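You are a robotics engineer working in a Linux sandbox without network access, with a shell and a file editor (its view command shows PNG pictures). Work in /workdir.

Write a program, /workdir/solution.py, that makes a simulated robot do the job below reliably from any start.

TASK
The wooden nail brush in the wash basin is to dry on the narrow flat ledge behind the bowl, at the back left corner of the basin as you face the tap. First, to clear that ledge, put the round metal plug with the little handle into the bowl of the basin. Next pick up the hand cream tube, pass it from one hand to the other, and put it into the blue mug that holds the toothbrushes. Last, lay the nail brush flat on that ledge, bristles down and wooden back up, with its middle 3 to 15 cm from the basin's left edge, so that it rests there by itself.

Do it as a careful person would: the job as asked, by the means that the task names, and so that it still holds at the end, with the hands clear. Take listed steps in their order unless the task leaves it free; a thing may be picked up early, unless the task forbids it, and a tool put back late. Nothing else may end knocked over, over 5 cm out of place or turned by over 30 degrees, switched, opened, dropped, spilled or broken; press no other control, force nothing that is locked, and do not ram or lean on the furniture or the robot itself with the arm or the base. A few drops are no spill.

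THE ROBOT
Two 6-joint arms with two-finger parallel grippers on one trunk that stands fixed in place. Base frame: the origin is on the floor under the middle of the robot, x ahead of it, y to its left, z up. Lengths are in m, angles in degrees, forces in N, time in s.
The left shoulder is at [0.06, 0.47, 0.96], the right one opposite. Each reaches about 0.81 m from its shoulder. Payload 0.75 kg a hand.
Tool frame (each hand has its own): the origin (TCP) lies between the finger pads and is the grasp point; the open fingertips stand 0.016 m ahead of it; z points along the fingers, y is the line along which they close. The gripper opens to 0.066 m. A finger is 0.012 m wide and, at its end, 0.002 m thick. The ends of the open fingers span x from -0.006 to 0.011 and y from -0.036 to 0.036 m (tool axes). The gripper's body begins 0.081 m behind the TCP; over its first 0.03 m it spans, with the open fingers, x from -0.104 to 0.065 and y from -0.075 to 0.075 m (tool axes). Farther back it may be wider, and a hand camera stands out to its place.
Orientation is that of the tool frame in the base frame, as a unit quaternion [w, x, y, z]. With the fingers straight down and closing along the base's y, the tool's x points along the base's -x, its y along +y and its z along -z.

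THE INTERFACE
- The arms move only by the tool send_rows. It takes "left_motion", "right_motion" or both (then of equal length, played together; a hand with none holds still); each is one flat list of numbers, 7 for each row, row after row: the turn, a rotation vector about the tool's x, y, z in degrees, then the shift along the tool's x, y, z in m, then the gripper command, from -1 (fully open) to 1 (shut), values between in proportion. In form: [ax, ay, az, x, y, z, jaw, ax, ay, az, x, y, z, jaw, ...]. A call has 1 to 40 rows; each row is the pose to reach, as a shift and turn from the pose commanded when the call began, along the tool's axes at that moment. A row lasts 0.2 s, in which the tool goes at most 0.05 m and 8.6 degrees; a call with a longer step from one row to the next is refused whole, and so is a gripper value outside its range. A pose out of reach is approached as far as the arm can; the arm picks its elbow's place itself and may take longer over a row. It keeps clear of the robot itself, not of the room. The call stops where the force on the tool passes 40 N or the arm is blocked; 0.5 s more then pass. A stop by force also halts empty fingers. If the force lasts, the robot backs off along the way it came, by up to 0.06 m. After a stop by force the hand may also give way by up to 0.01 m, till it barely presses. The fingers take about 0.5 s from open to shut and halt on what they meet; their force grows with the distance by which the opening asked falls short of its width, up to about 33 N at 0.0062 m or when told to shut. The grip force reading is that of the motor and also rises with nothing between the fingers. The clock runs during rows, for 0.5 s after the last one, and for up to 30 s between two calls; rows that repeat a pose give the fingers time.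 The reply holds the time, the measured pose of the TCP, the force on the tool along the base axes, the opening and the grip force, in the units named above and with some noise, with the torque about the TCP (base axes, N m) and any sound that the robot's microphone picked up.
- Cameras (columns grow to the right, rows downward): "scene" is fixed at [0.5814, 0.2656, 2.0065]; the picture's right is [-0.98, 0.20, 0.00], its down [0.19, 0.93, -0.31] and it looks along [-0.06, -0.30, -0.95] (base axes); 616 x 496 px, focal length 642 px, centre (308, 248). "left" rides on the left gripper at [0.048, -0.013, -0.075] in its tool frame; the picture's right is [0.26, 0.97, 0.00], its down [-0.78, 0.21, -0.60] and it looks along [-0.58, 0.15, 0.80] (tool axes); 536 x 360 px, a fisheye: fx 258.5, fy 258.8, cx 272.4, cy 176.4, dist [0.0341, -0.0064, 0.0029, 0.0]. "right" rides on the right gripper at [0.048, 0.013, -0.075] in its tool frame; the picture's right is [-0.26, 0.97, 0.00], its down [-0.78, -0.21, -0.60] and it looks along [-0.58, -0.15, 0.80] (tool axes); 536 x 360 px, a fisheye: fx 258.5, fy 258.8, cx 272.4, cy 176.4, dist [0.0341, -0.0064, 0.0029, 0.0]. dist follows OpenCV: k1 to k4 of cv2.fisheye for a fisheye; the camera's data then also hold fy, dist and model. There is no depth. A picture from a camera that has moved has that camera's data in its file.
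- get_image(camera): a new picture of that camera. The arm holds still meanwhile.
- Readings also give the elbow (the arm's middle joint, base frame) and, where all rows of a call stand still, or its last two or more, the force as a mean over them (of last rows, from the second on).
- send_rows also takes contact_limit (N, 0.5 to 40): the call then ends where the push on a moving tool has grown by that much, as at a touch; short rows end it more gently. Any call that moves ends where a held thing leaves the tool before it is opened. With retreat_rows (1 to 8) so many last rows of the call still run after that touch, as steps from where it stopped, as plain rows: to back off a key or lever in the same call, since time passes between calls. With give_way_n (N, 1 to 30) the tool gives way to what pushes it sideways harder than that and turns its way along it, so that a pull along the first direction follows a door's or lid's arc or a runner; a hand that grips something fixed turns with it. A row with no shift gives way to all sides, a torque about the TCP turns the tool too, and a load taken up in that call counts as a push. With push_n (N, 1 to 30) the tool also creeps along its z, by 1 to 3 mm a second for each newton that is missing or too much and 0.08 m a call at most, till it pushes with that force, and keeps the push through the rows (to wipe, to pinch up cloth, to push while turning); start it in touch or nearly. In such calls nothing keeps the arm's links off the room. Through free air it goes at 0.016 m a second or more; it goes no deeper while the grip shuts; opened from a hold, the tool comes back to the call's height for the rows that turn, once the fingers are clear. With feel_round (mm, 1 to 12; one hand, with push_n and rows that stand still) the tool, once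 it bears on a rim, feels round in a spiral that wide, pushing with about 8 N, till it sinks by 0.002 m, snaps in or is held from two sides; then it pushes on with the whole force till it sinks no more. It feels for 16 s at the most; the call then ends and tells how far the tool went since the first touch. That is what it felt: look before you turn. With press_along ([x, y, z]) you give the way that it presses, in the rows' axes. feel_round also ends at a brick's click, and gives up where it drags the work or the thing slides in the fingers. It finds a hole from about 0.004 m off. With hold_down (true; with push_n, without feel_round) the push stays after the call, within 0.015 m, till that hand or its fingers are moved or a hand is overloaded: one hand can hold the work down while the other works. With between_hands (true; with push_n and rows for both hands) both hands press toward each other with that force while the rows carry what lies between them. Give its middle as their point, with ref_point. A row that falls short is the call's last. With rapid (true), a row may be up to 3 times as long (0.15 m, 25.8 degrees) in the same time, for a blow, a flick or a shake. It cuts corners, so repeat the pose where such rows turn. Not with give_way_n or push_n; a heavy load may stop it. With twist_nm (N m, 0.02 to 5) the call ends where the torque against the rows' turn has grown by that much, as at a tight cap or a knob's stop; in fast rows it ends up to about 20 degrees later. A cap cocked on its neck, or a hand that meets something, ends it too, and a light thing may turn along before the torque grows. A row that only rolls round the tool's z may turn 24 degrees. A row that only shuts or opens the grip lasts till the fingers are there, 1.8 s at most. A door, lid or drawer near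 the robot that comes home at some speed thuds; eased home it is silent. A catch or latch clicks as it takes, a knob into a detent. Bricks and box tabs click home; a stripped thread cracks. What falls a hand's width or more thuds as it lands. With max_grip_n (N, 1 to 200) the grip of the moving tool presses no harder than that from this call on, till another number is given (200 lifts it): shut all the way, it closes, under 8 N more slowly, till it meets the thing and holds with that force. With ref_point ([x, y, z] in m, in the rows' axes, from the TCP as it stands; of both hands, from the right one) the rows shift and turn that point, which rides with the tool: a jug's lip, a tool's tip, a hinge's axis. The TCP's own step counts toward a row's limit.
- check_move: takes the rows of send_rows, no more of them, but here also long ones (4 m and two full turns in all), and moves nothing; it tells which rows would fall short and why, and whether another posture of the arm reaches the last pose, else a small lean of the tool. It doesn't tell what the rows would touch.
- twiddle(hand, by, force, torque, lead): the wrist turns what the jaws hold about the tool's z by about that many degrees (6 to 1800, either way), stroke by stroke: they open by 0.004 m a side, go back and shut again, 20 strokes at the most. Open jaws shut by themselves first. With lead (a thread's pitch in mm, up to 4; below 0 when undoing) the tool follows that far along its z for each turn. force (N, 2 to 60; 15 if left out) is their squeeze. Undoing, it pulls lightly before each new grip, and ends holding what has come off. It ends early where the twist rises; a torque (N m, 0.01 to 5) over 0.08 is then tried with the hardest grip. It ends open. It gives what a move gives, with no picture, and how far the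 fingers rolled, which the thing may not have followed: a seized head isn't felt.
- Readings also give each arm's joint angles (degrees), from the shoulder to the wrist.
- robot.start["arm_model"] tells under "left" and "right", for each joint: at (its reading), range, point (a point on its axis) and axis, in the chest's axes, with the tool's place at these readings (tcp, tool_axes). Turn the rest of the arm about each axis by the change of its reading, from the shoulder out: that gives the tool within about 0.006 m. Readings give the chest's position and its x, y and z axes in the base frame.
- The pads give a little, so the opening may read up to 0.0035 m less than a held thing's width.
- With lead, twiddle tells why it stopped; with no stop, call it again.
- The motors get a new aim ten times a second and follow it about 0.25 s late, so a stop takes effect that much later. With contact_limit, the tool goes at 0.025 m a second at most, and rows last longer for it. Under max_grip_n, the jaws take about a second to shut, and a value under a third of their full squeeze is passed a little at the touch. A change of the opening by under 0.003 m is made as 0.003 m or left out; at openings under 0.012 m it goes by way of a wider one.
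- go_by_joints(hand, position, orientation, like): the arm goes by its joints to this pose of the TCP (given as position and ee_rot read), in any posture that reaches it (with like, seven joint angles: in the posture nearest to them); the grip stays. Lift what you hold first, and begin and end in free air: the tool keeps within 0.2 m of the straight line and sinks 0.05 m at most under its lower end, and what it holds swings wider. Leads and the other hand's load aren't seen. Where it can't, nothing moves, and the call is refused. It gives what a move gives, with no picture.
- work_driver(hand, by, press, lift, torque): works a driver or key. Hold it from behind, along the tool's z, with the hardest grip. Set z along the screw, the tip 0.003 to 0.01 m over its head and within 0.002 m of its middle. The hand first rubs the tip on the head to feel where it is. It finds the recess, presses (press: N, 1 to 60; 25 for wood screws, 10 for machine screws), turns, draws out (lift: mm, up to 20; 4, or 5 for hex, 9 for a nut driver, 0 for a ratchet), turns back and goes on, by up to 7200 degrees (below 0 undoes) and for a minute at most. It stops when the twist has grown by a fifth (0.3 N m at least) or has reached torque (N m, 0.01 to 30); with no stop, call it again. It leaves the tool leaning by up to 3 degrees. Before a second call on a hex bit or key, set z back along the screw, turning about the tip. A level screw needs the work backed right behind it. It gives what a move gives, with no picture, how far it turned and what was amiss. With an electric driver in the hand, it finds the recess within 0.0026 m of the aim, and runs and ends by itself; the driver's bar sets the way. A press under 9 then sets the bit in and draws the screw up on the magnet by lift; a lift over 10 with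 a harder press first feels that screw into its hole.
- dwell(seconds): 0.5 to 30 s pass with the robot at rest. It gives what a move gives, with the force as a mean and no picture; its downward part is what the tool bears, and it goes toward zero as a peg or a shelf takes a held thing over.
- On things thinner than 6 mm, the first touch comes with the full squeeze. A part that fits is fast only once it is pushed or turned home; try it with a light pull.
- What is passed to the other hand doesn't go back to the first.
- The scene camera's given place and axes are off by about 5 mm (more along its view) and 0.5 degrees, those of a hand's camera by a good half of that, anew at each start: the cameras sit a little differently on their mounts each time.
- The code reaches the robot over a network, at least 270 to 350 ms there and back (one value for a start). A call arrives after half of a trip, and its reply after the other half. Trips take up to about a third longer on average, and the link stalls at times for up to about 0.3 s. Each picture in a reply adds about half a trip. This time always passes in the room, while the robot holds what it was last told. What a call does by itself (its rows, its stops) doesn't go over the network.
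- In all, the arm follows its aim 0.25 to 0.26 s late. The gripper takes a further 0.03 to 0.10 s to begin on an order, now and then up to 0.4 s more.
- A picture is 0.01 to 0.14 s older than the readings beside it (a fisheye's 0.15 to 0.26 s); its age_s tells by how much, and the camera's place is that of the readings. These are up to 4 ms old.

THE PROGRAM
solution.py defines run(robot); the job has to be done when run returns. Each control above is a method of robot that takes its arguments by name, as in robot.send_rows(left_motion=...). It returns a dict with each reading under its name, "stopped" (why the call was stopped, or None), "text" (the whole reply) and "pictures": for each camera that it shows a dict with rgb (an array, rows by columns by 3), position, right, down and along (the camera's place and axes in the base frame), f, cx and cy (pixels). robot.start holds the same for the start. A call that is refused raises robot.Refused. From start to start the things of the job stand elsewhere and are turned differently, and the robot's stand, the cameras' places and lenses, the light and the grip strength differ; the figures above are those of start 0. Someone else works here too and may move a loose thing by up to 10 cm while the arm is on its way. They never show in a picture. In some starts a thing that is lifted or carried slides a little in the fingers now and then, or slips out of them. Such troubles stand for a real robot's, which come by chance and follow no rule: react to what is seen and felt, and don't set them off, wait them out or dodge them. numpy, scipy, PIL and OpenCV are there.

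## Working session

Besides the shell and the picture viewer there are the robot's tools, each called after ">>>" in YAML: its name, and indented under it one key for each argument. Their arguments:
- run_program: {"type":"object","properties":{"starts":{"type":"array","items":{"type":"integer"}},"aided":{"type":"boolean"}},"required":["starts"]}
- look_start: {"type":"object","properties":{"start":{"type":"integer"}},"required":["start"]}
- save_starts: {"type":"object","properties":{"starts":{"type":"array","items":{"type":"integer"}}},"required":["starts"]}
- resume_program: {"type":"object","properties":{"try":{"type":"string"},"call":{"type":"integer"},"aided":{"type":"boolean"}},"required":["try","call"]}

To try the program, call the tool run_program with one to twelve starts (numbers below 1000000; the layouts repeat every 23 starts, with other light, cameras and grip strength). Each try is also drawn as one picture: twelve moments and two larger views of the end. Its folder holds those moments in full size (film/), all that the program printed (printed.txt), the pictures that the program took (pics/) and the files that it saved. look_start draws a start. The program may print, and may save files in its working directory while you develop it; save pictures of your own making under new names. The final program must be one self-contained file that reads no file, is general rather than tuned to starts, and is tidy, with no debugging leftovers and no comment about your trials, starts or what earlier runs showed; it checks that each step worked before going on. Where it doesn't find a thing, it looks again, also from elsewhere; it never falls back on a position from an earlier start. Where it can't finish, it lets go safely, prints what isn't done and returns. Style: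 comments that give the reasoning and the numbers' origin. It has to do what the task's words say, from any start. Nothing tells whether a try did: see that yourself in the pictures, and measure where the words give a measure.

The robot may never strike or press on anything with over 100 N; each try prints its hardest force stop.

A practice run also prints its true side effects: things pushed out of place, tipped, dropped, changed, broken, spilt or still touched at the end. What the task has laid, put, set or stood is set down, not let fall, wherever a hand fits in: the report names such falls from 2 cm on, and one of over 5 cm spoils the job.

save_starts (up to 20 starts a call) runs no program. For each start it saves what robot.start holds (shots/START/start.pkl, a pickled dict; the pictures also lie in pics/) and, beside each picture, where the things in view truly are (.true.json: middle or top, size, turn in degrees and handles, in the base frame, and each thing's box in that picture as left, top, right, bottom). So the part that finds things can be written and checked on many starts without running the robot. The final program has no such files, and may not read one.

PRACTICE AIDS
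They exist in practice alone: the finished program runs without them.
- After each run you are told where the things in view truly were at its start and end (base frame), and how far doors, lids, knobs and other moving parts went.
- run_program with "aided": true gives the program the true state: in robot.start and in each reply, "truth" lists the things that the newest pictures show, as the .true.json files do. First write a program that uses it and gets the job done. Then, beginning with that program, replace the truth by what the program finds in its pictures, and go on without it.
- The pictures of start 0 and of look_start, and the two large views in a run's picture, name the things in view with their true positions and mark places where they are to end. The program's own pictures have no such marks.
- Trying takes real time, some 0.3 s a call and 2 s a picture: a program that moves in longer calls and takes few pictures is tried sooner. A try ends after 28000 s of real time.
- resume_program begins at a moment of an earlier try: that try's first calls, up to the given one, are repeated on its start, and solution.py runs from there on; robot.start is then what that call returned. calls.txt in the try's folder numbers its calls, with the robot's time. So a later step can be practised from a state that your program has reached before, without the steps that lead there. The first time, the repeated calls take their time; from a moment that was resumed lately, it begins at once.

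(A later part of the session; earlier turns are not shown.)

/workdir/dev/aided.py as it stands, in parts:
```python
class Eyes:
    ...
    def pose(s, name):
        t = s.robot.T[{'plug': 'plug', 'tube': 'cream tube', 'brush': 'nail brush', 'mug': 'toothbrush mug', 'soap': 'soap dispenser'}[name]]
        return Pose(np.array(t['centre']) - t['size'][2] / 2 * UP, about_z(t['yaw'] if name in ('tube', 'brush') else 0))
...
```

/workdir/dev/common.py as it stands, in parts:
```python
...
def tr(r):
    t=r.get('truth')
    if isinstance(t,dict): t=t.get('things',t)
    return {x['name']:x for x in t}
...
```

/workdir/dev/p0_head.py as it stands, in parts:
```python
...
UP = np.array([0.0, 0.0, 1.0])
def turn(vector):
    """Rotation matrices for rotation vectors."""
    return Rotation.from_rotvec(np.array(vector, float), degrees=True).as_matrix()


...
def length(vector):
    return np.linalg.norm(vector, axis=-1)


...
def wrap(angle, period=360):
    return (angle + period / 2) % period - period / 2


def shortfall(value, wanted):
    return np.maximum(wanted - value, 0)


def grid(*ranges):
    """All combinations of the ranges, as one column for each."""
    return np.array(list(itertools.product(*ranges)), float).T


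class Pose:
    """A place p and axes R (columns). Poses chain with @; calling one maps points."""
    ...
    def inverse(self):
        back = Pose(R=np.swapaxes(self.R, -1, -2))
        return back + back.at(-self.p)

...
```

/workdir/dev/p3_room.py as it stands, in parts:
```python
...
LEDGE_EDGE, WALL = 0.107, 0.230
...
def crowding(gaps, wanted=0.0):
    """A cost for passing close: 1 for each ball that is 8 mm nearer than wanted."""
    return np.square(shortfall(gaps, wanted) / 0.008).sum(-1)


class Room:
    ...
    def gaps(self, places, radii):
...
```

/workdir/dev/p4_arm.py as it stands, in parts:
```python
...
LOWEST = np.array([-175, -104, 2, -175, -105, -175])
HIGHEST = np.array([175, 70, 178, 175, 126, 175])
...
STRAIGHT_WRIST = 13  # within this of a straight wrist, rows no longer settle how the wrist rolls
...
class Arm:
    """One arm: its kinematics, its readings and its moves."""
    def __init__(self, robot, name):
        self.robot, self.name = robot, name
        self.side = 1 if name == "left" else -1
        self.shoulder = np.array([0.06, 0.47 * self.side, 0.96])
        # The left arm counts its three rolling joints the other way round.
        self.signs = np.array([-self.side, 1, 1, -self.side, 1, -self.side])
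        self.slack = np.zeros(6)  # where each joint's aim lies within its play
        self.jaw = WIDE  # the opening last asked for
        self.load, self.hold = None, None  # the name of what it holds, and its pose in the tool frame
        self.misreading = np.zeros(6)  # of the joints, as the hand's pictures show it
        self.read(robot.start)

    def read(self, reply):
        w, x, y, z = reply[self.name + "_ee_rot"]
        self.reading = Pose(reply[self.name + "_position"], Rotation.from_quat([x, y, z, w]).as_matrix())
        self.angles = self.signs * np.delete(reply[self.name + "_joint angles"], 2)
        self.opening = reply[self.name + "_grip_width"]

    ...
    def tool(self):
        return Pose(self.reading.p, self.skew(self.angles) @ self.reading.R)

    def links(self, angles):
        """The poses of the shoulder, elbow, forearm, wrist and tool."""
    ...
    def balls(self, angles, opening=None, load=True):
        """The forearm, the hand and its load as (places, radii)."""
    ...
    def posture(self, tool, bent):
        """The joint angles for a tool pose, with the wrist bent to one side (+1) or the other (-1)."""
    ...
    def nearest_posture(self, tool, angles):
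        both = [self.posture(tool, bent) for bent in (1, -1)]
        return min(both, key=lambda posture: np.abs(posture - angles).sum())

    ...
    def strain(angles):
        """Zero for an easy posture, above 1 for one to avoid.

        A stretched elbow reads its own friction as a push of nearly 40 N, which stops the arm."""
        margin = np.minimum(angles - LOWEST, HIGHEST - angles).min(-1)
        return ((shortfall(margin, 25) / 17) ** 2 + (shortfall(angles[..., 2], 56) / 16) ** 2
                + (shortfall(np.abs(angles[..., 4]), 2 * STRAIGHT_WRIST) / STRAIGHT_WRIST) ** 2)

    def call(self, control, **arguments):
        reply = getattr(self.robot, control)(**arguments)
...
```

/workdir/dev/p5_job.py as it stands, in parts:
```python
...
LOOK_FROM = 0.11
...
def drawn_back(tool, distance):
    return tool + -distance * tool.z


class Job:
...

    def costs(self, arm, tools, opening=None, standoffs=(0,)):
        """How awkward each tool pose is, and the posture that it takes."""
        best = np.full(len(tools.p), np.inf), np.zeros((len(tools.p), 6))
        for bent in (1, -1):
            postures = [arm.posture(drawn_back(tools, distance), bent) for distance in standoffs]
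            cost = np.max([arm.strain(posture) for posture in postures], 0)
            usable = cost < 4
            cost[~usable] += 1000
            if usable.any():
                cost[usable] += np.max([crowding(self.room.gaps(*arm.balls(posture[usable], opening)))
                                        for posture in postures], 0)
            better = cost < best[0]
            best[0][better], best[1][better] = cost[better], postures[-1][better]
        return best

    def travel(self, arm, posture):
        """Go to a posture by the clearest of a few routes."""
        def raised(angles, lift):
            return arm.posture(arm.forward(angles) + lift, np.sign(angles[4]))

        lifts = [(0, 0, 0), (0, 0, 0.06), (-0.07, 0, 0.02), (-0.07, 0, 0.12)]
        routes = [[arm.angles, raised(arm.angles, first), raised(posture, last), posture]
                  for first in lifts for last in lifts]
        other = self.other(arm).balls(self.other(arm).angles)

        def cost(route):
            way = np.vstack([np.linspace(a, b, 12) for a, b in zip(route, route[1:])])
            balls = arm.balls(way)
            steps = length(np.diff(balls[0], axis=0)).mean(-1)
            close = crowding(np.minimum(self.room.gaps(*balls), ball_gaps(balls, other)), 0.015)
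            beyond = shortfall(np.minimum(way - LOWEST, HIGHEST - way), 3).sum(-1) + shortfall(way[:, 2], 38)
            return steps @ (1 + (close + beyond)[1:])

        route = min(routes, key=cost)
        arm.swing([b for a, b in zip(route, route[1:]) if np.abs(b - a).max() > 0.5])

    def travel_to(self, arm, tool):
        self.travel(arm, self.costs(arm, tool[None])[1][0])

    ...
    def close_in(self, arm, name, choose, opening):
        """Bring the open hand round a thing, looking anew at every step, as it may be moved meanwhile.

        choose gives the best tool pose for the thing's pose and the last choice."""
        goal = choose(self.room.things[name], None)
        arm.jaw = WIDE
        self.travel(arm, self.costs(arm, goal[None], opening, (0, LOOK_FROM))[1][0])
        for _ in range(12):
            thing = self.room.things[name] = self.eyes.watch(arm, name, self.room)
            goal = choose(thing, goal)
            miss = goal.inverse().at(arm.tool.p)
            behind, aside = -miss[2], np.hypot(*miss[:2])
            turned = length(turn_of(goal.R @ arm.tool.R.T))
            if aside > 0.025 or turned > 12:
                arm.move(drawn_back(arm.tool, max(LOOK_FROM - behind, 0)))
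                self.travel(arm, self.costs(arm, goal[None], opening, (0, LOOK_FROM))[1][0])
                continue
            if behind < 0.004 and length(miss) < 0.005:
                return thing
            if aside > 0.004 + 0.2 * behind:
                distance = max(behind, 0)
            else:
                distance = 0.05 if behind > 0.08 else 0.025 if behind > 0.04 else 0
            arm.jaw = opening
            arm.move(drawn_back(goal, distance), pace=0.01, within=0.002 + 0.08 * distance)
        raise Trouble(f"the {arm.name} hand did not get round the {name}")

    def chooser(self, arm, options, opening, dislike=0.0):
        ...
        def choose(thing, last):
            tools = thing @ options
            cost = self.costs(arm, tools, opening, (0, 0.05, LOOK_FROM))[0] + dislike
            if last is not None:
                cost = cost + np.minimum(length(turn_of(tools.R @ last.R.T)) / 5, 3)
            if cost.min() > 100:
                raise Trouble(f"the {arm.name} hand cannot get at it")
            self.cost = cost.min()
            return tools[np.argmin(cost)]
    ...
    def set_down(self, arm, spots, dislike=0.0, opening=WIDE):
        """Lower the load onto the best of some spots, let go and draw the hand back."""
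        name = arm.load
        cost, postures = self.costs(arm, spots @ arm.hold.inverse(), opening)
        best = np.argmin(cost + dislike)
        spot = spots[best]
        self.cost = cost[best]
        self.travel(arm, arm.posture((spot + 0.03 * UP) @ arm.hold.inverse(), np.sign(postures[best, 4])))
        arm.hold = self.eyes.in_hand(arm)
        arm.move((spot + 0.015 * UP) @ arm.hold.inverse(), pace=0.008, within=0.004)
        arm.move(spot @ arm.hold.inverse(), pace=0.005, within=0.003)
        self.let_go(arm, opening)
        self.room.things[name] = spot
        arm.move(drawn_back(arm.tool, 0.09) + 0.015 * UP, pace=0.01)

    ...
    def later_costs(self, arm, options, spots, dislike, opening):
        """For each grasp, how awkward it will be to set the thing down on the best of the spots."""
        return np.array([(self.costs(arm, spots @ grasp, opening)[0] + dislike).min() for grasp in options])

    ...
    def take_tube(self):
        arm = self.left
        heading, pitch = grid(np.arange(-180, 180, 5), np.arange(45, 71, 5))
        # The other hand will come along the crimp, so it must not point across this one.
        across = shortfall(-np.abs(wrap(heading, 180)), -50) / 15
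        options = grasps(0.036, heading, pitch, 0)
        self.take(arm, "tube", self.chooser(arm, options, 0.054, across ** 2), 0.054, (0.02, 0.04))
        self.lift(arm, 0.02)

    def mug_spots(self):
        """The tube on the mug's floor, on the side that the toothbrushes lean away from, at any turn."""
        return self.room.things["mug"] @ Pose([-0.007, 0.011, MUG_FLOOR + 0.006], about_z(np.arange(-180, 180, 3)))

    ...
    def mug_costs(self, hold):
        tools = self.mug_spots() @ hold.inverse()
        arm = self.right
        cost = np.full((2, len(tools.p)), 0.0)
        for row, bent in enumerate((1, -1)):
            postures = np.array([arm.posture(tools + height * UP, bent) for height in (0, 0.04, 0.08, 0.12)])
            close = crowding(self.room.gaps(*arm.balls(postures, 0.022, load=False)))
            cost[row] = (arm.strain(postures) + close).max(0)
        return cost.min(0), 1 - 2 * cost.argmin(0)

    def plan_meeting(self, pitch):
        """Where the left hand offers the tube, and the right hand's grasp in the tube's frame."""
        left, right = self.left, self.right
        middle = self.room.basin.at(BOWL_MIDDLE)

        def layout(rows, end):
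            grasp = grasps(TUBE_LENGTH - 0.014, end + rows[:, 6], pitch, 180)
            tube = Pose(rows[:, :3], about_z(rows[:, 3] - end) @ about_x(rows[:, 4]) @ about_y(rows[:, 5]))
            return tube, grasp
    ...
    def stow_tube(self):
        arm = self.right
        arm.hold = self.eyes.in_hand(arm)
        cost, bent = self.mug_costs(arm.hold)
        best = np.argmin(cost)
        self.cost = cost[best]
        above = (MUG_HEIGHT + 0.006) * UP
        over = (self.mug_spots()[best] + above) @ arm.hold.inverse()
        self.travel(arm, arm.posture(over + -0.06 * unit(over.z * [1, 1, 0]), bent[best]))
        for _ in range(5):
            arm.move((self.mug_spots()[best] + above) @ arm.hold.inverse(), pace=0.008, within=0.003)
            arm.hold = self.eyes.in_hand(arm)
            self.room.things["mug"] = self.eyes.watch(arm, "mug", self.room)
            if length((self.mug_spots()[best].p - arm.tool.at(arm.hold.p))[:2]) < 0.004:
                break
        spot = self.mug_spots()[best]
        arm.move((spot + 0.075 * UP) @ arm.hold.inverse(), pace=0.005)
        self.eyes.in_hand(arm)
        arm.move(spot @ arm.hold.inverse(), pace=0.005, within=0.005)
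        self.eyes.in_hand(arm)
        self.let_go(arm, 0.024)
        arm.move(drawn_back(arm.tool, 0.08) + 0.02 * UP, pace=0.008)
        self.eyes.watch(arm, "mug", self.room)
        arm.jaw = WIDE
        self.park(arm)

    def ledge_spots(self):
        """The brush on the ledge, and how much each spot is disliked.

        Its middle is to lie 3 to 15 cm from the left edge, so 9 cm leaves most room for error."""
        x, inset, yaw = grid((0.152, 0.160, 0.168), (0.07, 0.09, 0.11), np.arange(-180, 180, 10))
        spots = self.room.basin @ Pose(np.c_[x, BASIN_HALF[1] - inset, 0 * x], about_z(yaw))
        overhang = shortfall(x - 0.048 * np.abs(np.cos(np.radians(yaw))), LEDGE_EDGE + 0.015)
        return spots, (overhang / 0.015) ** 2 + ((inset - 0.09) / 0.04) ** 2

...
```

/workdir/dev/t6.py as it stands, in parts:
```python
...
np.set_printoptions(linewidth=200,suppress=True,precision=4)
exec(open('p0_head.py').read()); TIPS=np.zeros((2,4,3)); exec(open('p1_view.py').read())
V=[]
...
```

```bash
cd /workdir/dev; python - <<'E'
s=open('p0_head.py').read()
s=s.replace('''    return Rotation.from_rotvec(np.array(vector, float), degrees=True).as_matrix()
''','''    matrices = Rotation.from_rotvec(np.array(vector, float).reshape(-1, 3), degrees=True).as_matrix()
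    return matrices.reshape(np.shape(vector) + (3,))
''')
open('p0_head.py','w').write(s)
s=open('p4_arm.py').read()
s=s.replace('''        self.slack = np.zeros(6)  # where''','''        # Only the right hand works with its camera on top, which needs the wrist bent either way.
        self.bends = (1,) if name == "left" else (1, -1)
        self.slack = np.zeros(6)  # where''')
s=s.replace('''                + (shortfall(np.abs(angles[..., 4]), 2 * STRAIGHT_WRIST) / STRAIGHT_WRIST) ** 2)''','''                + (shortfall(np.abs(angles[..., 4]), 2 * STRAIGHT_WRIST) / STRAIGHT_WRIST) ** 2
                + (shortfall(100, 200 - np.abs(angles[..., 3::2]).max(-1)) * 0)
                + (shortfall(-np.abs(angles[..., 3::2]).max(-1), -100) * 0))''') if False else s
s=s.replace('''        margin = np.minimum(angles - LOWEST, HIGHEST - angles).min(-1)
        return ((shortfall(margin, 25) / 17) ** 2 +''','''        # The forearm and the hand roll far for a small move, so they get a wider margin.
        margin = (np.minimum(angles - LOWEST, HIGHEST - angles) / [1, 1, 1, 3, 1, 3]).min(-1)
        return ((shortfall(margin, 25) / 15) ** 2 +''')
open('p4_arm.py','w').write(s)
s=open('p5_job.py').read()
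s=s.replace("for bent in (1, -1):\n            postures","for bent in arm.bends:\n            postures")
s=s.replace("shortfall(-np.abs(wrap(heading, 180)), -50) / 15","np.maximum(np.abs(wrap(heading, 180)) - 50, 0) / 15")
open('p5_job.py','w').write(s)
E
cat p0_head.py p3_room.py p4_arm.py p5_job.py devlog.py aided.py > ../solution.py; python fake.py 0 1 16 11 2>&1 | cut -c1-150
```

```text
start 0
  grasp left plug head 6 pitch 45 [0.667 0.205 0.838] [-31.  51.  63.  46.  36. -68.]
  open left head -39 pitch 45 [ 0.466 -0.097  0.732] [-58.  68.  52.  38.  22. -50.]
clear_plug 2.7;   grasp left cream tube head -13 pitch 55 [0.671 0.121 0.85 ] [-35.  53.  61.  57.  21. -67.]
take_tube 0.9;   grasp right cream tube head 106 pitch 72 [ 0.411 -0.056  0.937] [30. 35. 90. 82. 69. 58.]
  open left head -25 pitch 54 [ 0.412 -0.055  0.867] [-66.  42.  80.  72.  34. -96.]
pass_tube 1.9;   open right head -19 pitch 72 [ 0.678 -0.261  0.932] [ 32.  44.  74. -91.  47. -68.]
stow_tube 0.0;   grasp left nail brush head -90 pitch 40 [0.46  0.029 0.736] [-38.  55.  76. -57.  37.  96.]
  open left head -20 pitch 40 [0.676 0.152 0.842] [-29.  55.  53.  10.  33. -16.]
lay_brush 0.8; time 198 cpu 4.5 min elbow 50
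start 1
  grasp left plug head 6 pitch 35 [0.66  0.287 0.838] [-22.  45.  71.  27.  36. -46.]
  open left head -69 pitch 35 [0.467 0.023 0.732] [-43.  53.  79. -43.  22.  63.]
clear_plug 0.6;   grasp left cream tube head -34 pitch 60 [0.718 0.211 0.85 ] [-17.  53.  65. -80.  15.  88.]
take_tube 1.4;   grasp right cream tube head 89 pitch 72 [ 0.42  -0.088  0.936] [ 28.  26. 107.  96.  57.  50.]
  open left head -81 pitch 58 [ 0.42  -0.088  0.866] [-49.  46.  75. -79.  27.  95.]
pass_tube 0.0;   open right head -3 pitch 72 [ 0.678 -0.161  0.932] [ 37.  47.  67. -92.  38. -73.]
stow_tube 0.0;   grasp left nail brush head -90 pitch 35 [0.46  0.129 0.735] [-30.  47.  91. -56.  37. 105.]
  open left head -20 pitch 35 [0.684 0.252 0.841] [-19.  49.  62.  -1.  34.   1.]
lay_brush 0.4; time 198 cpu 4.9 min elbow 46
start 16
  grasp left plug head -24 pitch 35 [0.636 0.175 0.838] [-28.  46.  68.   4.  31.  -7.]
  open left head -69 pitch 35 [ 0.447 -0.077  0.732] [-52.  64.  54. -20.  29.  32.]
clear_plug 1.8;   grasp left cream tube head 15 pitch 60 [0.703 0.199 0.85 ] [-34.  60.  50.  68.  45. -90.]
take_tube 1.6;   grasp right cream tube head 122 pitch 72 [ 0.4   -0.025  0.94 ] [33. 45. 71. 74. 82. 66.]
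  open left head -112 pitch 57 [ 0.4   -0.025  0.87 ] [-40.  47.  71. -66.  61. 107.]
pass_tube 0.6;   open right head -20 pitch 72 [ 0.678 -0.261  0.932] [ 32.  45.  73. -89.  49. -69.]
stow_tube 0.0;   grasp left nail brush head -90 pitch 40 [0.46  0.029 0.736] [-38.  55.  76. -57.  37.  96.]
  open left head -20 pitch 40 [0.676 0.152 0.842] [-29.  55.  53.  10.  33. -16.]
lay_brush 0.8; time 201 cpu 4.4 min elbow 49
start 11
  grasp left plug head 12 pitch 30 [0.67  0.384 0.838] [-12.  44.  71.  19.  39. -36.]
  open left head -78 pitch 30 [0.467 0.122 0.732] [-33.  46.  92. -47.  29.  85.]
clear_plug 0.3;   grasp left cream tube head -36 pitch 60 [0.72  0.306 0.85 ] [ -7.  50.  72. -86.  25. 101.]
take_tube 2.0;   grasp right cream tube head 111 pitch 76 [ 0.436 -0.03   0.945] [30. 44. 74. 82. 76. 64.]
  open left head -16 pitch 58 [ 0.436 -0.029  0.876] [ -65.   42.   80.   76.   41. -102.]
pass_tube 0.2;   open right head 9 pitch 76 [ 0.678 -0.061  0.932] [ 42.  57.  50. -92.  32. -79.]
stow_tube 1.5;   grasp left nail brush head -90 pitch 30 [0.46  0.228 0.735] [-19.  41. 102. -50.  38. 111.]
  open left head -20 pitch 30 [0.685 0.351 0.841] [-9. 46. 65. -9. 39. 16.]
lay_brush 0.3; time 209 cpu 5.3 min elbow 40
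```

```bash
cd /workdir/dev; python - <<'E'
s=open('p5_job.py').read()
a=s.index("    def costs(self, arm"); b=s.index("    def travel(self")
s=s[:a]+'''    def costs(self, arm, way, opening=None, load=True):
        """How awkward each of many options is, and the posture in which it begins.

        way lists the tool poses that an option passes; each of them holds all options."""
        best, first = np.full(len(way[0].p), np.inf), np.zeros((len(way[0].p), 6))
        for bent in arm.bends:
            postures = np.array([arm.posture(tools, bent) for tools in way])
            cost = arm.strain(postures).max(0)
            usable = cost < 4
            cost[~usable] += 1000
            if usable.any():
                cost[usable] += crowding(self.room.gaps(*arm.balls(postures[:, usable], opening, load))).max(0)
            # Without this, the hand might roll right round to reach the same pose.
            cost += np.abs(postures[0] - arm.angles)[:, 3:].sum(-1) / (300 if len(arm.bends) > 1 else 1000)
            better = cost < best
            best[better], first[better] = cost[better], postures[0, better]
        return best, first

'''+s[b:]
s=s.replace("self.costs(arm, tool[None])[1][0]","self.costs(arm, [tool[None]])[1][0]")
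s=s.replace("self.travel(arm, self.costs(arm, goal[None], opening, (0, LOOK_FROM))[1][0])","self.travel_to(arm, drawn_back(goal, LOOK_FROM))")
s=s.replace("self.costs(arm, tools, opening, (0, 0.05, LOOK_FROM))[0]","self.costs(arm, [drawn_back(tools, distance) for distance in (LOOK_FROM, 0.04, 0)], opening)[0]")
s=s.replace("self.costs(arm, spots @ arm.hold.inverse(), opening)","self.costs(arm, [spots @ arm.hold.inverse()], opening)")
s=s.replace("self.costs(arm, spots @ grasp, opening)","self.costs(arm, [spots @ grasp], opening)")
a=s.index("        tools = self.mug_spots() @ hold.inverse()"); b=s.index("    def plan_meeting")
s=s[:a]+'''        tools = self.mug_spots() @ hold.inverse()
        return self.costs(self.right, [tools + height * UP for height in (0.12, 0.08, 0.04, 0)], 0.022, load=False)

'''+s[b:]
s=s.replace("cost, bent = self.mug_costs(arm.hold)","cost, postures = self.mug_costs(arm.hold)").replace("[1, 1, 0]), bent[best]))","[1, 1, 0]), np.sign(postures[best, 4])))")
s=s.replace('''        x, inset, yaw = grid((0.152, 0.160, 0.168),''','''        x, inset, yaw = grid((0.152, 0.158, 0.164),''')
s=s.replace('''        overhang = shortfall(x - 0.048 * np.abs(np.cos(np.radians(yaw))), LEDGE_EDGE + 0.015)
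        return spots, (overhang / 0.015) ** 2 +''','''        reach = 0.04 * np.abs(np.cos(np.radians(yaw))) + 0.012
        tight = np.hypot(shortfall(x - reach, LEDGE_EDGE + 0.015), shortfall(WALL - x - reach, 0.035))
        return spots, (tight / 0.015) ** 2 +''')
open('p5_job.py','w').write(s)
E
cat p0_head.py p3_room.py p4_arm.py p5_job.py devlog.py aided.py > ../solution.py; python fake.py 0 11 2>&1 | cut -c1-150;  python fake.py 2 3 4 5 6 8 9 10 12 13 14 15 17 18 19 20 21 22 2>&1 | grep -v "^  " | sed 's/   .*//' | tr '\n' ' ' | sed 's/start/\nstart/g'
```

```text
start 0
  grasp left plug head 6 pitch 45 [0.667 0.205 0.838] [-31.  51.  63.  46.  36. -68.]
  open left head -39 pitch 45 [ 0.466 -0.097  0.732] [-58.  68.  52.  38.  22. -50.]
clear_plug 2.7;   grasp left cream tube head -13 pitch 55 [0.671 0.121 0.85 ] [-35.  53.  61.  57.  21. -67.]
take_tube 0.9;   grasp right cream tube head 105 pitch 68 [ 0.414 -0.059  0.937] [30. 33. 90. 78. 66. 62.]
  open left head -26 pitch 54 [ 0.415 -0.058  0.867] [-65.  43.  79.  72.  33. -94.]
pass_tube 1.9;   goj right [34. 23. 94. 89. 16. 78.] [ 37.  17.   0.  97.  94. -13.  87.]
  open right head -10 pitch 68 [ 0.678 -0.261  0.932] [ 29.  39.  80.  87. -35. 110.]
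  goj right [ 28.  16. 102.  84. -15. 103.] [ 19.   5.   0. 110.  77.  15.  93.]
stow_tube 0.6;   grasp left nail brush head -90 pitch 40 [0.46  0.029 0.736] [-38.  55.  76. -57.  37.  96.]
  open left head -30 pitch 40 [0.674 0.151 0.842] [-27.  54.  54.  -4.  32.   6.]
lay_brush 1.0; time 184 cpu 3.9 min elbow 51
start 11
  grasp left plug head 12 pitch 25 [0.67  0.384 0.838] [-11.  46.  65.  13.  47. -30.]
  open left head -3 pitch 25 [0.468 0.123 0.732] [-47.  46.  88.  34.  31. -71.]
clear_plug 0.3;   grasp left cream tube head -36 pitch 60 [0.72  0.306 0.85 ] [ -7.  50.  72. -86.  25. 101.]
take_tube 2.0;   grasp right cream tube head 108 pitch 80 [ 0.444 -0.03   0.952] [30. 44. 76. 87. 75. 62.]
  open left head -20 pitch 58 [ 0.445 -0.029  0.883] [ -63.   41.   81.   78.   36. -101.]
pass_tube 0.2;   goj right [38. 40. 72. 86. 13. 85.] [ 42.  39.   0.  70.  85. -16.  96.]
  open right head 9 pitch 80 [ 0.678 -0.061  0.932] [ 42.  58.  52.  78. -33. 111.]
  goj right [ 37.  29.  89.  68. -15. 113.] [ 25.  14.   0. 101.  66.  15. 101.]
stow_tube 1.9;   grasp left nail brush head -90 pitch 25 [0.46  0.228 0.735] [-21.  41. 100. -41.  37. 101.]
  open left head -50 pitch 25 [0.674 0.351 0.841] [ -6.  52.  53. -20.  58.  53.]
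lay_brush 0.6; time 194 cpu 4.6 min elbow 44

start 2 clear_plug 3.6; take_tube 0.2; pass_tube 0.0; stow_tube 0.4; lay_brush 1.0; time 187 cpu 3.8 min elbow 52 
start 3 clear_plug 1.0; take_tube 0.1; pass_tube 0.0; stow_tube 0.7; lay_brush 0.8; time 196 cpu 3.9 min elbow 41 
start 4 clear_plug 3.4; take_tube 0.3; pass_tube 0.0; stow_tube 0.5; lay_brush 1.0; time 185 cpu 3.9 min elbow 49 
start 5 clear_plug 4.1; take_tube 0.2; pass_tube 0.0; stow_tube 0.7; lay_brush 1.0; time 193 cpu 3.8 min elbow 52 
start 6 clear_plug 1.0; take_tube 1.1; pass_tube 1.7; stow_tube 0.6; lay_brush 0.8; time 190 cpu 4.0 min elbow 51 
start 8 clear_plug 2.8; take_tube 0.2; pass_tube 0.0; stow_tube 0.5; lay_brush 1.0; time 187 cpu 3.7 min elbow 51 
start 9 clear_plug 2.7; take_tube 1.7; pass_tube 1.9; stow_tube 0.6; lay_brush 1.0; time 197 cpu 3.6 min elbow 50 
start 10 clear_plug 0.7; take_tube 3.3; pass_tube 10.3; stow_tube 0.6; lay_brush 0.7; time 180 cpu 4.1 min elbow 11 
start 12 clear_plug 1.8; take_tube 0.2; pass_tube 0.0; stow_tube 0.7; lay_brush 1.0; time 179 cpu 3.7 min elbow 40 
start 13 clear_plug 2.9; take_tube 0.3; pass_tube 0.0; stow_tube 0.7; lay_brush 0.8; time 209 cpu 4.0 min elbow 44 
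start 14 clear_plug 1.9; take_tube 1.3; pass_tube 4.5; stow_tube 0.6; lay_brush 1.0; time 189 cpu 3.7 min elbow 52 
start 15 clear_plug 1.9; take_tube 0.3; pass_tube 0.4; stow_tube 0.7; lay_brush 1.0; time 174 cpu 3.7 min elbow 52 
start 17 clear_plug 3.6; take_tube 1.8; pass_tube 0.2; stow_tube 0.6; lay_brush 1.0; time 192 cpu 3.9 min elbow 52 
start 18 clear_plug 1.9; take_tube 0.6; pass_tube 0.0; stow_tube 0.7; lay_brush 1.0; time 195 cpu 4.0 min elbow 52 
start 19 clear_plug 1.9; take_tube 1.5; pass_tube 0.0; stow_tube 0.5; lay_brush 1.0; time 187 cpu 4.0 min elbow 51 
start 20 clear_plug 0.9; take_tube 0.8; pass_tube 0.0; stow_tube 0.7; lay_brush 0.6; time 185 cpu 4.4 min elbow 50 
start 21 clear_plug 4.4; take_tube 1.2; pass_tube 0.6; stow_tube 0.7; lay_brush 1.0; time 191 cpu 4.0 min elbow 52 
start 22 clear_plug 4.1; take_tube 0.2; pass_tube 0.0; stow_tube 0.7; lay_brush 1.0; time 193 cpu 4.0 min elbow 52 
```

>>> run_program:
  starts: [0,1,11,16]
  aided: true

```text
start 0: the program ran to its end; ended at 210 s after 98 calls; force stops 0; side effects: none; picture: runs/010_start0/film.png
truly, at the start (base frame, m): plug middle [0.668, 0.205, 0.824], turned 146.0 degrees; wash basin top [0.467, -0.057, 0.706], turned -90.0 degrees; cream tube middle [0.669, 0.121, 0.874], turned 107.0 degrees; toothbrush mug middle [0.686, -0.272, 0.865], turned -90.0 degrees; nail brush middle [0.46, 0.03, 0.723], turned -90.0 degrees; basin ledge top [0.682, 0.153, 0.812], turned -90.0 degrees; basin tap middle [0.663, -0.057, 0.925], turned to -0.0 degrees (shut 0.0, open 28.0)
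truly, at the end (base frame, m): plug middle [0.455, -0.063, 0.718], turned 65.0 degrees; wash basin top [0.467, -0.057, 0.706], turned -90.0 degrees; cream tube middle [0.681, -0.255, 0.878], turned -11.0 degrees; toothbrush mug middle [0.686, -0.272, 0.865], turned -90.0 degrees; nail brush middle [0.672, 0.151, 0.829], turned -27.0 degrees; basin ledge top [0.682, 0.153, 0.812], turned -90.0 degrees; hand towel loop middle [0.703, 0.326, 1.033], turned -90.0 degrees; toothbrush middle [0.676, -0.291, 0.905], turned -81.0 degrees; toothbrush middle [0.696, -0.29, 0.904], turned -98.0 degrees; basin tap middle [0.663, -0.057, 0.925], turned to -0.0 degrees (shut 0.0, open 28.0); hand towel middle [0.695, 0.327, 0.754], its own corners [[0.699, 0.326, 1.007], [0.739, 0.268, 0.745], [0.677, 0.355, 0.55], [0.739, 0.335, 0.66]], 10% lying open
truly, parts that move: basin tap turns from 0 (shut) to 28 (open) degrees: -0 at the start, -0 to -0 on the way, -0 at the end; pendant light switch turns from 0 (shut) to 7 (open) degrees: 7 at the start, 7 to 7 on the way, 7 at the end; sea breeze hand soap pump slides from 0 (shut) to 12 (open) mm: -0 at the start, -0 to -0 on the way, -0 at the end; extractor fan switch turns from 0 (shut) to 7 (open) degrees: -0 at the start, -0 to -0 on the way, -0 at the end; basin light switch turns from 0 (shut) to 7 (open) degrees: 7 at the start, 7 to 7 on the way, 7 at the end
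clear_plug 2.4; take_tube 1.0; pass_tube 0.0; stow_tube 0.4; lay_brush 1.0;

start 1: the program ran to its end; ended at 70 s after 30 calls; force stops 1, the hardest at 60 N; side effects: none; picture: runs/010_start1/film.png
truly, at the start (base frame, m): plug middle [0.66, 0.287, 0.824], turned 96.0 degrees; wash basin top [0.467, 0.043, 0.706], turned -90.0 degrees; cream tube middle [0.717, 0.212, 0.874], turned 136.0 degrees; toothbrush mug middle [0.686, -0.172, 0.865], turned -90.0 degrees; nail brush middle [0.46, 0.13, 0.723], turned -90.0 degrees; basin ledge top [0.682, 0.253, 0.812], turned -90.0 degrees; sea breeze hand soap pump middle [0.682, 0.131, 0.974], slid to -0.0 (shut 0.0, open 0.012); basin tap middle [0.663, 0.043, 0.925], turned to -0.0 degrees (shut 0.0, open 28.0); soap dispenser middle [0.688, 0.131, 0.879], turned -90.0 degrees
truly, at the end (base frame, m): plug middle [0.436, 0.017, 0.718], turned 46.0 degrees; wash basin top [0.467, 0.043, 0.706], turned -90.0 degrees; cream tube middle [0.717, 0.212, 0.874], turned 136.0 degrees; toothbrush mug middle [0.686, -0.172, 0.865], turned -90.0 degrees; nail brush middle [0.46, 0.13, 0.723], turned -90.0 degrees; basin ledge top [0.682, 0.253, 0.812], turned -90.0 degrees; soap dispenser middle [0.688, 0.131, 0.879], turned -90.0 degrees; sea breeze hand soap pump middle [0.682, 0.131, 0.974], slid to -0.0 (shut 0.0, open 0.012); basin tap middle [0.663, 0.043, 0.925], turned to -0.0 degrees (shut 0.0, open 28.0); hand towel middle [0.695, 0.427, 0.754], its own corners [[0.699, 0.426, 1.007], [0.739, 0.368, 0.745], [0.677, 0.455, 0.55], [0.739, 0.435, 0.66]], 10% lying open; hand towel loop middle [0.703, 0.426, 1.033], turned -90.0 degrees; toothbrush middle [0.68, -0.186, 0.899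], turned -90.0 degrees; toothbrush middle [0.692, -0.186, 0.9], turned -90.0 degrees
truly, parts that move: sea breeze hand soap pump slides from 0 (shut) to 12 (open) mm: -0 at the start, -0 to -0 on the way, -0 at the end; basin tap turns from 0 (shut) to 28 (open) degrees: -0 at the start, -0 to -0 on the way, -0 at the end; extractor fan switch turns from 0 (shut) to 7 (open) degrees: -0 at the start, -0 to -0 on the way, -0 at the end; basin light switch turns from 0 (shut) to 7 (open) degrees: 7 at the start, 7 to 7 on the way, 7 at the end
clear_plug 0.5; TROUBLE the left arm was stopped: stopped in row 4 (left hand): the force on the tool passed its limit at 60 N (the readings are from after the stop); the commanded pose is now the measured one

start 11: the program ran to its end; ended at 38 s after 16 calls; force stops 0; side effects: none; picture: runs/010_start11/film.png
truly, at the start (base frame, m): plug middle [0.669, 0.384, 0.824], turned 67.0 degrees; wash basin top [0.467, 0.143, 0.706], turned -90.0 degrees; cream tube middle [0.719, 0.307, 0.874], turned 89.0 degrees; toothbrush mug middle [0.686, -0.072, 0.865], turned -90.0 degrees; nail brush middle [0.46, 0.23, 0.723], turned -90.0 degrees; basin ledge top [0.682, 0.353, 0.812], turned -90.0 degrees
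truly, at the end (base frame, m): plug middle [0.617, 0.378, 0.824], turned 60.0 degrees; wash basin top [0.467, 0.143, 0.706], turned -90.0 degrees; cream tube middle [0.719, 0.307, 0.874], turned 89.0 degrees; toothbrush mug middle [0.686, -0.072, 0.865], turned -90.0 degrees; nail brush middle [0.46, 0.23, 0.723], turned -90.0 degrees; basin ledge top [0.682, 0.353, 0.812], turned -90.0 degrees; soap dispenser middle [0.688, 0.231, 0.879], turned -90.0 degrees; sea breeze hand soap pump middle [0.682, 0.231, 0.974], slid to -0.0 (shut 0.0, open 0.012); hand towel middle [0.695, 0.527, 0.754], its own corners [[0.699, 0.526, 1.007], [0.739, 0.468, 0.745], [0.677, 0.555, 0.55], [0.739, 0.535, 0.66]], 10% lying open; hand towel loop middle [0.703, 0.526, 1.033], turned -90.0 degrees; basin tap middle [0.663, 0.143, 0.925], turned to -0.0 degrees (shut 0.0, open 28.0); toothbrush middle [0.68, -0.086, 0.899], turned -90.0 degrees; toothbrush middle [0.692, -0.086, 0.9], turned -90.0 degrees
truly, parts that move: sea breeze hand soap pump slides from 0 (shut) to 12 (open) mm: -0 at the start, -0 to -0 on the way, -0 at the end; basin tap turns from 0 (shut) to 28 (open) degrees: -0 at the start, -0 to -0 on the way, -0 at the end; extractor fan switch turns from 0 (shut) to 7 (open) degrees: -0 at the start, -0 to -0 on the way, -0 at the end; basin light switch turns from 0 (shut) to 7 (open) degrees: 7 at the start, 7 to 7 on the way, 7 at the end
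TROUBLE the plug slipped out of the left hand

start 16: the program ran to its end; ended at 214 s after 93 calls; force stops 0; side effects: none; picture: runs/010_start16/film.png
truly, at the start (base frame, m): plug middle [0.636, 0.175, 0.824], turned 90.0 degrees; wash basin top [0.467, -0.057, 0.706], turned -90.0 degrees; cream tube middle [0.702, 0.199, 0.874], turned 75.0 degrees; toothbrush mug middle [0.686, -0.272, 0.865], turned -90.0 degrees; nail brush middle [0.46, 0.03, 0.723], turned -90.0 degrees; basin ledge top [0.682, 0.153, 0.812], turned -90.0 degrees; basin tap middle [0.663, -0.057, 0.925], turned to -0.0 degrees (shut 0.0, open 28.0); sea breeze hand soap pump middle [0.682, 0.031, 0.974], slid to -0.0 (shut 0.0, open 0.012)
truly, at the end (base frame, m): plug middle [0.445, -0.076, 0.718], turned 48.0 degrees; wash basin top [0.467, -0.057, 0.706], turned -90.0 degrees; cream tube middle [0.679, -0.256, 0.878], turned 177.0 degrees; toothbrush mug middle [0.686, -0.272, 0.865], turned -90.0 degrees; nail brush middle [0.673, 0.152, 0.829], turned -28.0 degrees; basin ledge top [0.682, 0.153, 0.812], turned -90.0 degrees; hand towel loop middle [0.703, 0.326, 1.033], turned -90.0 degrees; toothbrush middle [0.677, -0.292, 0.905], turned -78.0 degrees; toothbrush middle [0.696, -0.288, 0.902], turned -95.0 degrees; basin tap middle [0.663, -0.057, 0.925], turned to -0.0 degrees (shut 0.0, open 28.0)
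truly, parts that move: basin tap turns from 0 (shut) to 28 (open) degrees: -0 at the start, -0 to -0 on the way, -0 at the end; sea breeze hand soap pump slides from 0 (shut) to 12 (open) mm: -0 at the start, -0 to -0 on the way, -0 at the end; extractor fan switch turns from 0 (shut) to 7 (open) degrees: -0 at the start, -0 to -0 on the way, -0 at the end; basin light switch turns from 0 (shut) to 7 (open) degrees: 7 at the start, 7 to 7 on the way, 7 at the end; pendant light switch turns from 0 (shut) to 7 (open) degrees: 7 at the start, 7 to 7 on the way, 7 at the end
clear_plug 1.9; take_tube 1.7; pass_tube 0.6; stow_tube 0.7; lay_brush 1.0;
```

```bash
cd /workdir/dev; cat > lg.py <<'E'
import sys,pickle,numpy as np
from common import tr
np.set_printoptions(suppress=True,linewidth=220,precision=3)
L=pickle.load(open(f'/workdir/runs/{sys.argv[1]}/log.pkl','rb')); a,b=int(sys.argv[2]),int(sys.argv[3]); N=sys.argv[4] if len(sys.argv)>4 else None
for i,(t,r) in list(enumerate(L))[a:b]:
    n,k=r.get('args',('start',{}))
    if n=='get_image':
        x=tr(r).get(N) if r.get('truth') else None
        print(i,'  img',k['camera'],t,*( (x['centre'],x['yaw'],x['tilt']) if x else ())); continue
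    h=k.get('hand') or ('left' if 'left_motion' in k else 'right')
    q=np.delete(r[h+'_joint angles'],2).round().astype(int)
    print(i,r['time_s'],n[:4],h[0],len(k.get(h+'_motion',[]))//7,np.array(r[h+'_position']),q,'F',np.round(r[h+'_contact_force']).astype(int),'w',r[h+'_grip_width'],(r['stopped'] or '')[:150])
E
python lg.py 010_start1 20 40 'cream tube'; python lg.py 010_start11 1 20 plug; python - <<'E'
import pickle
L=pickle.load(open('/workdir/runs/010_start11/log.pkl','rb'))
print([r['text'] for t,r in L if r.get('stopped')][0][:600])
E
```

```text
20 46.3 send l 12 [0.412 0.04  0.822] [ 54  36  86 -15  36  31] F [ 11 -14  -7] w 0.0461 
21   img scene after clear_plug [0.717, 0.212, 0.874] 136.0 0
22 55.7 send l 40 [0.505 0.14  0.897] [ 28  24 104  79  24 -82] F [14 -8 -6] w 0.0659 
23 62.2 send l 28 [0.64  0.265 0.914] [  14   31   95  105   18 -116] F [-15   3   4] w 0.0659 
24   img left watch tube [0.717, 0.212, 0.874] 136.0 0
25 65.1 send l 8 [0.681 0.235 0.874] [  16   43   81   97   16 -106] F [-14   6   6] w 0.0541 
26   img left watch tube [0.717, 0.212, 0.874] 136.0 0
27 67.2 send l 4 [0.701 0.221 0.863] [ 17  48  73  90  15 -98] F [-15   6   7] w 0.0541 
28   img left watch tube [0.717, 0.212, 0.874] 136.0 0
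29 69.7 send l 4 [0.713 0.216 0.856] [ 17  51  68  82  15 -89] F [-3  4  4] w 0.0528 stopped in row 4 (left hand): the force on the tool passed its limit at 60 N (the readings are from after the stop); the commanded pose is now the mea
30   img scene get_image [0.717, 0.212, 0.874] 136.0 0
1   img scene open [0.669, 0.384, 0.824] 67.0 0
2 7.8 send r 32 [ 0.329 -0.29   1.057] [  2 -16 127  63  74  75] F [ 0 -2  5] w 0.066 
3 18.1 send l 40 [0.565 0.375 0.954] [ 15  19  89 -14  52  33] F [-15   4  -1] w 0.066 
4 20.2 send l 6 [0.623 0.374 0.935] [ 13  30  73 -12  54  30] F [-19   4  -2] w 0.066 
5   img left watch plug [0.669, 0.384, 0.824] 67.0 0
6 23.3 send l 7 [0.65  0.38  0.884] [ 12  38  70 -13  49  30] F [-20   4   2] w 0.046 
7   img left watch plug [0.669, 0.384, 0.824] 67.0 0
8 25.8 send l 4 [0.66  0.382 0.86 ] [ 12  42  67 -14  48  31] F [-20   4   3] w 0.046 
9   img left watch plug [0.669, 0.384, 0.824] 67.0 0
10 28.2 send l 4 [0.67  0.383 0.837] [ 11  46  65 -13  47  31] F [-21   4   2] w 0.046 
11   img left watch plug [0.669, 0.384, 0.824] 67.0 0
12 30.7 send l 4 [0.672 0.383 0.837] [ 11  46  64 -13  47  30] F [-22   4   2] w 0.0163 
13 32.6 send l 5 [0.669 0.384 0.85 ] [ 11  46  63 -12  50  29] F [  2  -1 -11] w 0.0163 
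14   img left held plug [0.667, 0.38, 0.837] 66.0 2
15 36.8 send l 36 [0.599 0.383 0.871] [ 13  31  86 -16  43  35] F [-3  1  0] w 0.0 stopped in row 10 (left hand): the held thing left the tool; the commanded pose is now the measured one
16   img scene get_image [0.617, 0.378, 0.824] 60.0 0
time_s: 36.8
left_position: [0.5989, 0.3826, 0.871]
left_ee_rot: [0.206, -0.104, 0.973, 0.029]
left_contact_force: [-3.4, 0.7, 0.2]
left_moment: [-0.09, -0.09, -0.04]
left_grip_width: 0.0
left_grip_force: 24.2
left_joint angles: [13.1, 30.6, 0.0, 86.0, -15.8, 42.9, 34.9]
left_elbow: [0.2591, 0.4242, 1.1881]
right_position: [0.3296, -0.2898, 1.0533]
right_ee_rot: [-0.342, 0.642, 0.582, 0.363]
right_contact_force: [-1.3, 0.0, -0.3]
right_moment: [0.04, 0.07, -0.01]
right_grip_width: 0.066
right_grip_force: 0.1
right_joint angles: [1.8, -15.4, 0.0, 127.2, 63.3, 74.1, 74.7]
right_elbow: [0.038, -0
```

```bash
cd /workdir/dev; cat > t11.py <<'E'
import numpy as np,pickle,glob,sys
for f in 'p0_head p3_room p4_arm'.split(): exec(open(f+'.py').read())
np.set_printoptions(suppress=True,linewidth=220,precision=2)
D=[]
for ri,run in enumerate(sorted(glob.glob('/workdir/runs/010_*'))):
    L=pickle.load(open(run+'/log.pkl','rb'))
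    class R: start=L[0][1]
    for h in('left','right'):
        a=Arm(R,h); C=a.reading; prev=a.nearest_posture(a.reading,a.angles); pc=prev
        for t,r in L[1:]:
            n,k=r['args']
            if n=='get_image': continue
            if n=='go_by_joints' and k['hand']==h: w,x,y,z=k['orientation']; C=Pose(k['position'],Rotation.from_quat([x,y,z,w]).as_matrix()); mid=None
            elif h+'_motion' in k:
                rows=np.array(k[h+'_motion']).reshape(-1,7); mid=C@Pose(rows[max(len(rows)-3,0),3:6],turn(rows[max(len(rows)-3,0),:3])); C=C@Pose(rows[-1,3:6],turn(rows[-1,:3]))
            else: continue
            a.read(r); q=a.nearest_posture(a.reading,a.angles)
            if r['stopped']: C=a.reading; prev=q; continue
            qc=a.nearest_posture(C,q)
            if mid is not None:
                ch=a.links(q); reach=length((ch[3].p*.5+ch[4].p*.2+ch[1].p*.3-a.shoulder)[:2]); el=length((ch[3].p*.7+ch[4].p*.3-ch[1].p)[:2])
                D.append(np.r_[ri,h=='left',reach,el,q-prev,qc-q,qc-a.nearest_posture(mid,q)])
            prev=q
D=np.array(D)
for j in range(6):
    for sg in(1,-1):
        m=(sg*D[:,4+j]>0.4)&(sg*D[:,16+j]>0.02); x=D[m,2 if j<2 else 3]; y=D[m,10+j]; p=np.polyfit(x,y,1)
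        print(j,sg,m.sum(),'mean %.2f sd %.2f | at lo %.2f hi %.2f resid %.2f'%(y.mean(),y.std(),np.polyval(p,np.percentile(x,10)),np.polyval(p,np.percentile(x,90)),np.std(y-np.polyval(p,x))),np.percentile(x,[10,90]),[ (round(D[m&(D[:,0]==r)&(D[:,1]==s),10+j].mean(),2)) for r in(0,3) for s in(0,1)])
m=(D[:,0]==2)&(D[:,1]==1); print(D[m][:,[2,5,6,8,11,12,14]])
E
python t11.py 2>&1 | sed 's/np.float64//g'
```

```text
0 1 50 mean 0.10 sd 0.23 | at lo -0.06 hi 0.16 resid 0.22 [0.17 0.49] [(0.12), (0.15), (0.2), (-0.02)]
0 -1 37 mean -0.05 sd 0.26 | at lo 0.35 hi -0.22 resid 0.17 [0.18 0.49] [(0.0), (-0.23), (0.09), (-0.05)]
1 1 65 mean 0.09 sd 0.37 | at lo 0.18 hi -0.01 resid 0.35 [0.4 0.5] [(0.13), (-0.26), (0.03), (0.35)]
1 -1 38 mean -2.01 sd 0.77 | at lo -1.09 hi -2.68 resid 0.39 [0.16 0.48] [(-1.73), (-2.54), (-1.79), (-1.78)]
2 1 48 mean 0.23 sd 0.25 | at lo 0.32 hi 0.15 resid 0.24 [0.27 0.32] [(0.1), (0.12), (0.26), (0.35)]
2 -1 55 mean -0.54 sd 0.38 | at lo -0.34 hi -0.66 resid 0.37 [0.25 0.32] [(-0.81), (-0.59), (-0.76), (-0.5)]
3 1 44 mean -0.07 sd 0.72 | at lo -0.04 hi -0.10 resid 0.72 [0.27 0.33] [(-0.01), (-0.76), (-0.06), (0.83)]
3 -1 50 mean -0.31 sd 0.95 | at lo -0.50 hi -0.20 resid 0.94 [0.26 0.32] [(0.06), (-1.27), (-0.2), (0.38)]
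4 1 35 mean 0.14 sd 0.28 | at lo 0.16 hi 0.13 resid 0.28 [0.28 0.33] [(0.15), (0.18), (0.46), (0.02)]
4 -1 66 mean -0.46 sd 0.31 | at lo -0.44 hi -0.47 resid 0.31 [0.26 0.32] [(-0.58), (-0.34), (-0.68), (-0.49)]
5 1 61 mean 0.19 sd 0.58 | at lo 0.32 hi 0.09 resid 0.58 [0.28 0.32] [(0.14), (0.62), (0.32), (-0.23)]
5 -1 36 mean -0.06 sd 0.56 | at lo 0.02 hi -0.12 resid 0.56 [0.26 0.32] [(-0.63), (0.19), (-0.27), (-0.25)]
[[  0.37  17.55   7.44 -46.93  -0.1   -0.49  -0.39]
 [  0.42  11.92 -15.38   2.99   0.04  -0.92  -0.07]
 [  0.45   7.8   -3.51  -5.28   0.2   -1.03  -0.31]
 [  0.46   3.91  -2.26  -1.42   0.06  -0.98  -0.23]
 [  0.47   3.85  -2.69  -1.2   -0.06  -0.92  -0.19]
 [  0.47   0.32  -0.58   0.03  -0.38  -0.33  -0.22]
 [  0.47  -0.78  -1.52   3.86  -3.15  -0.31  -0.29]]
```

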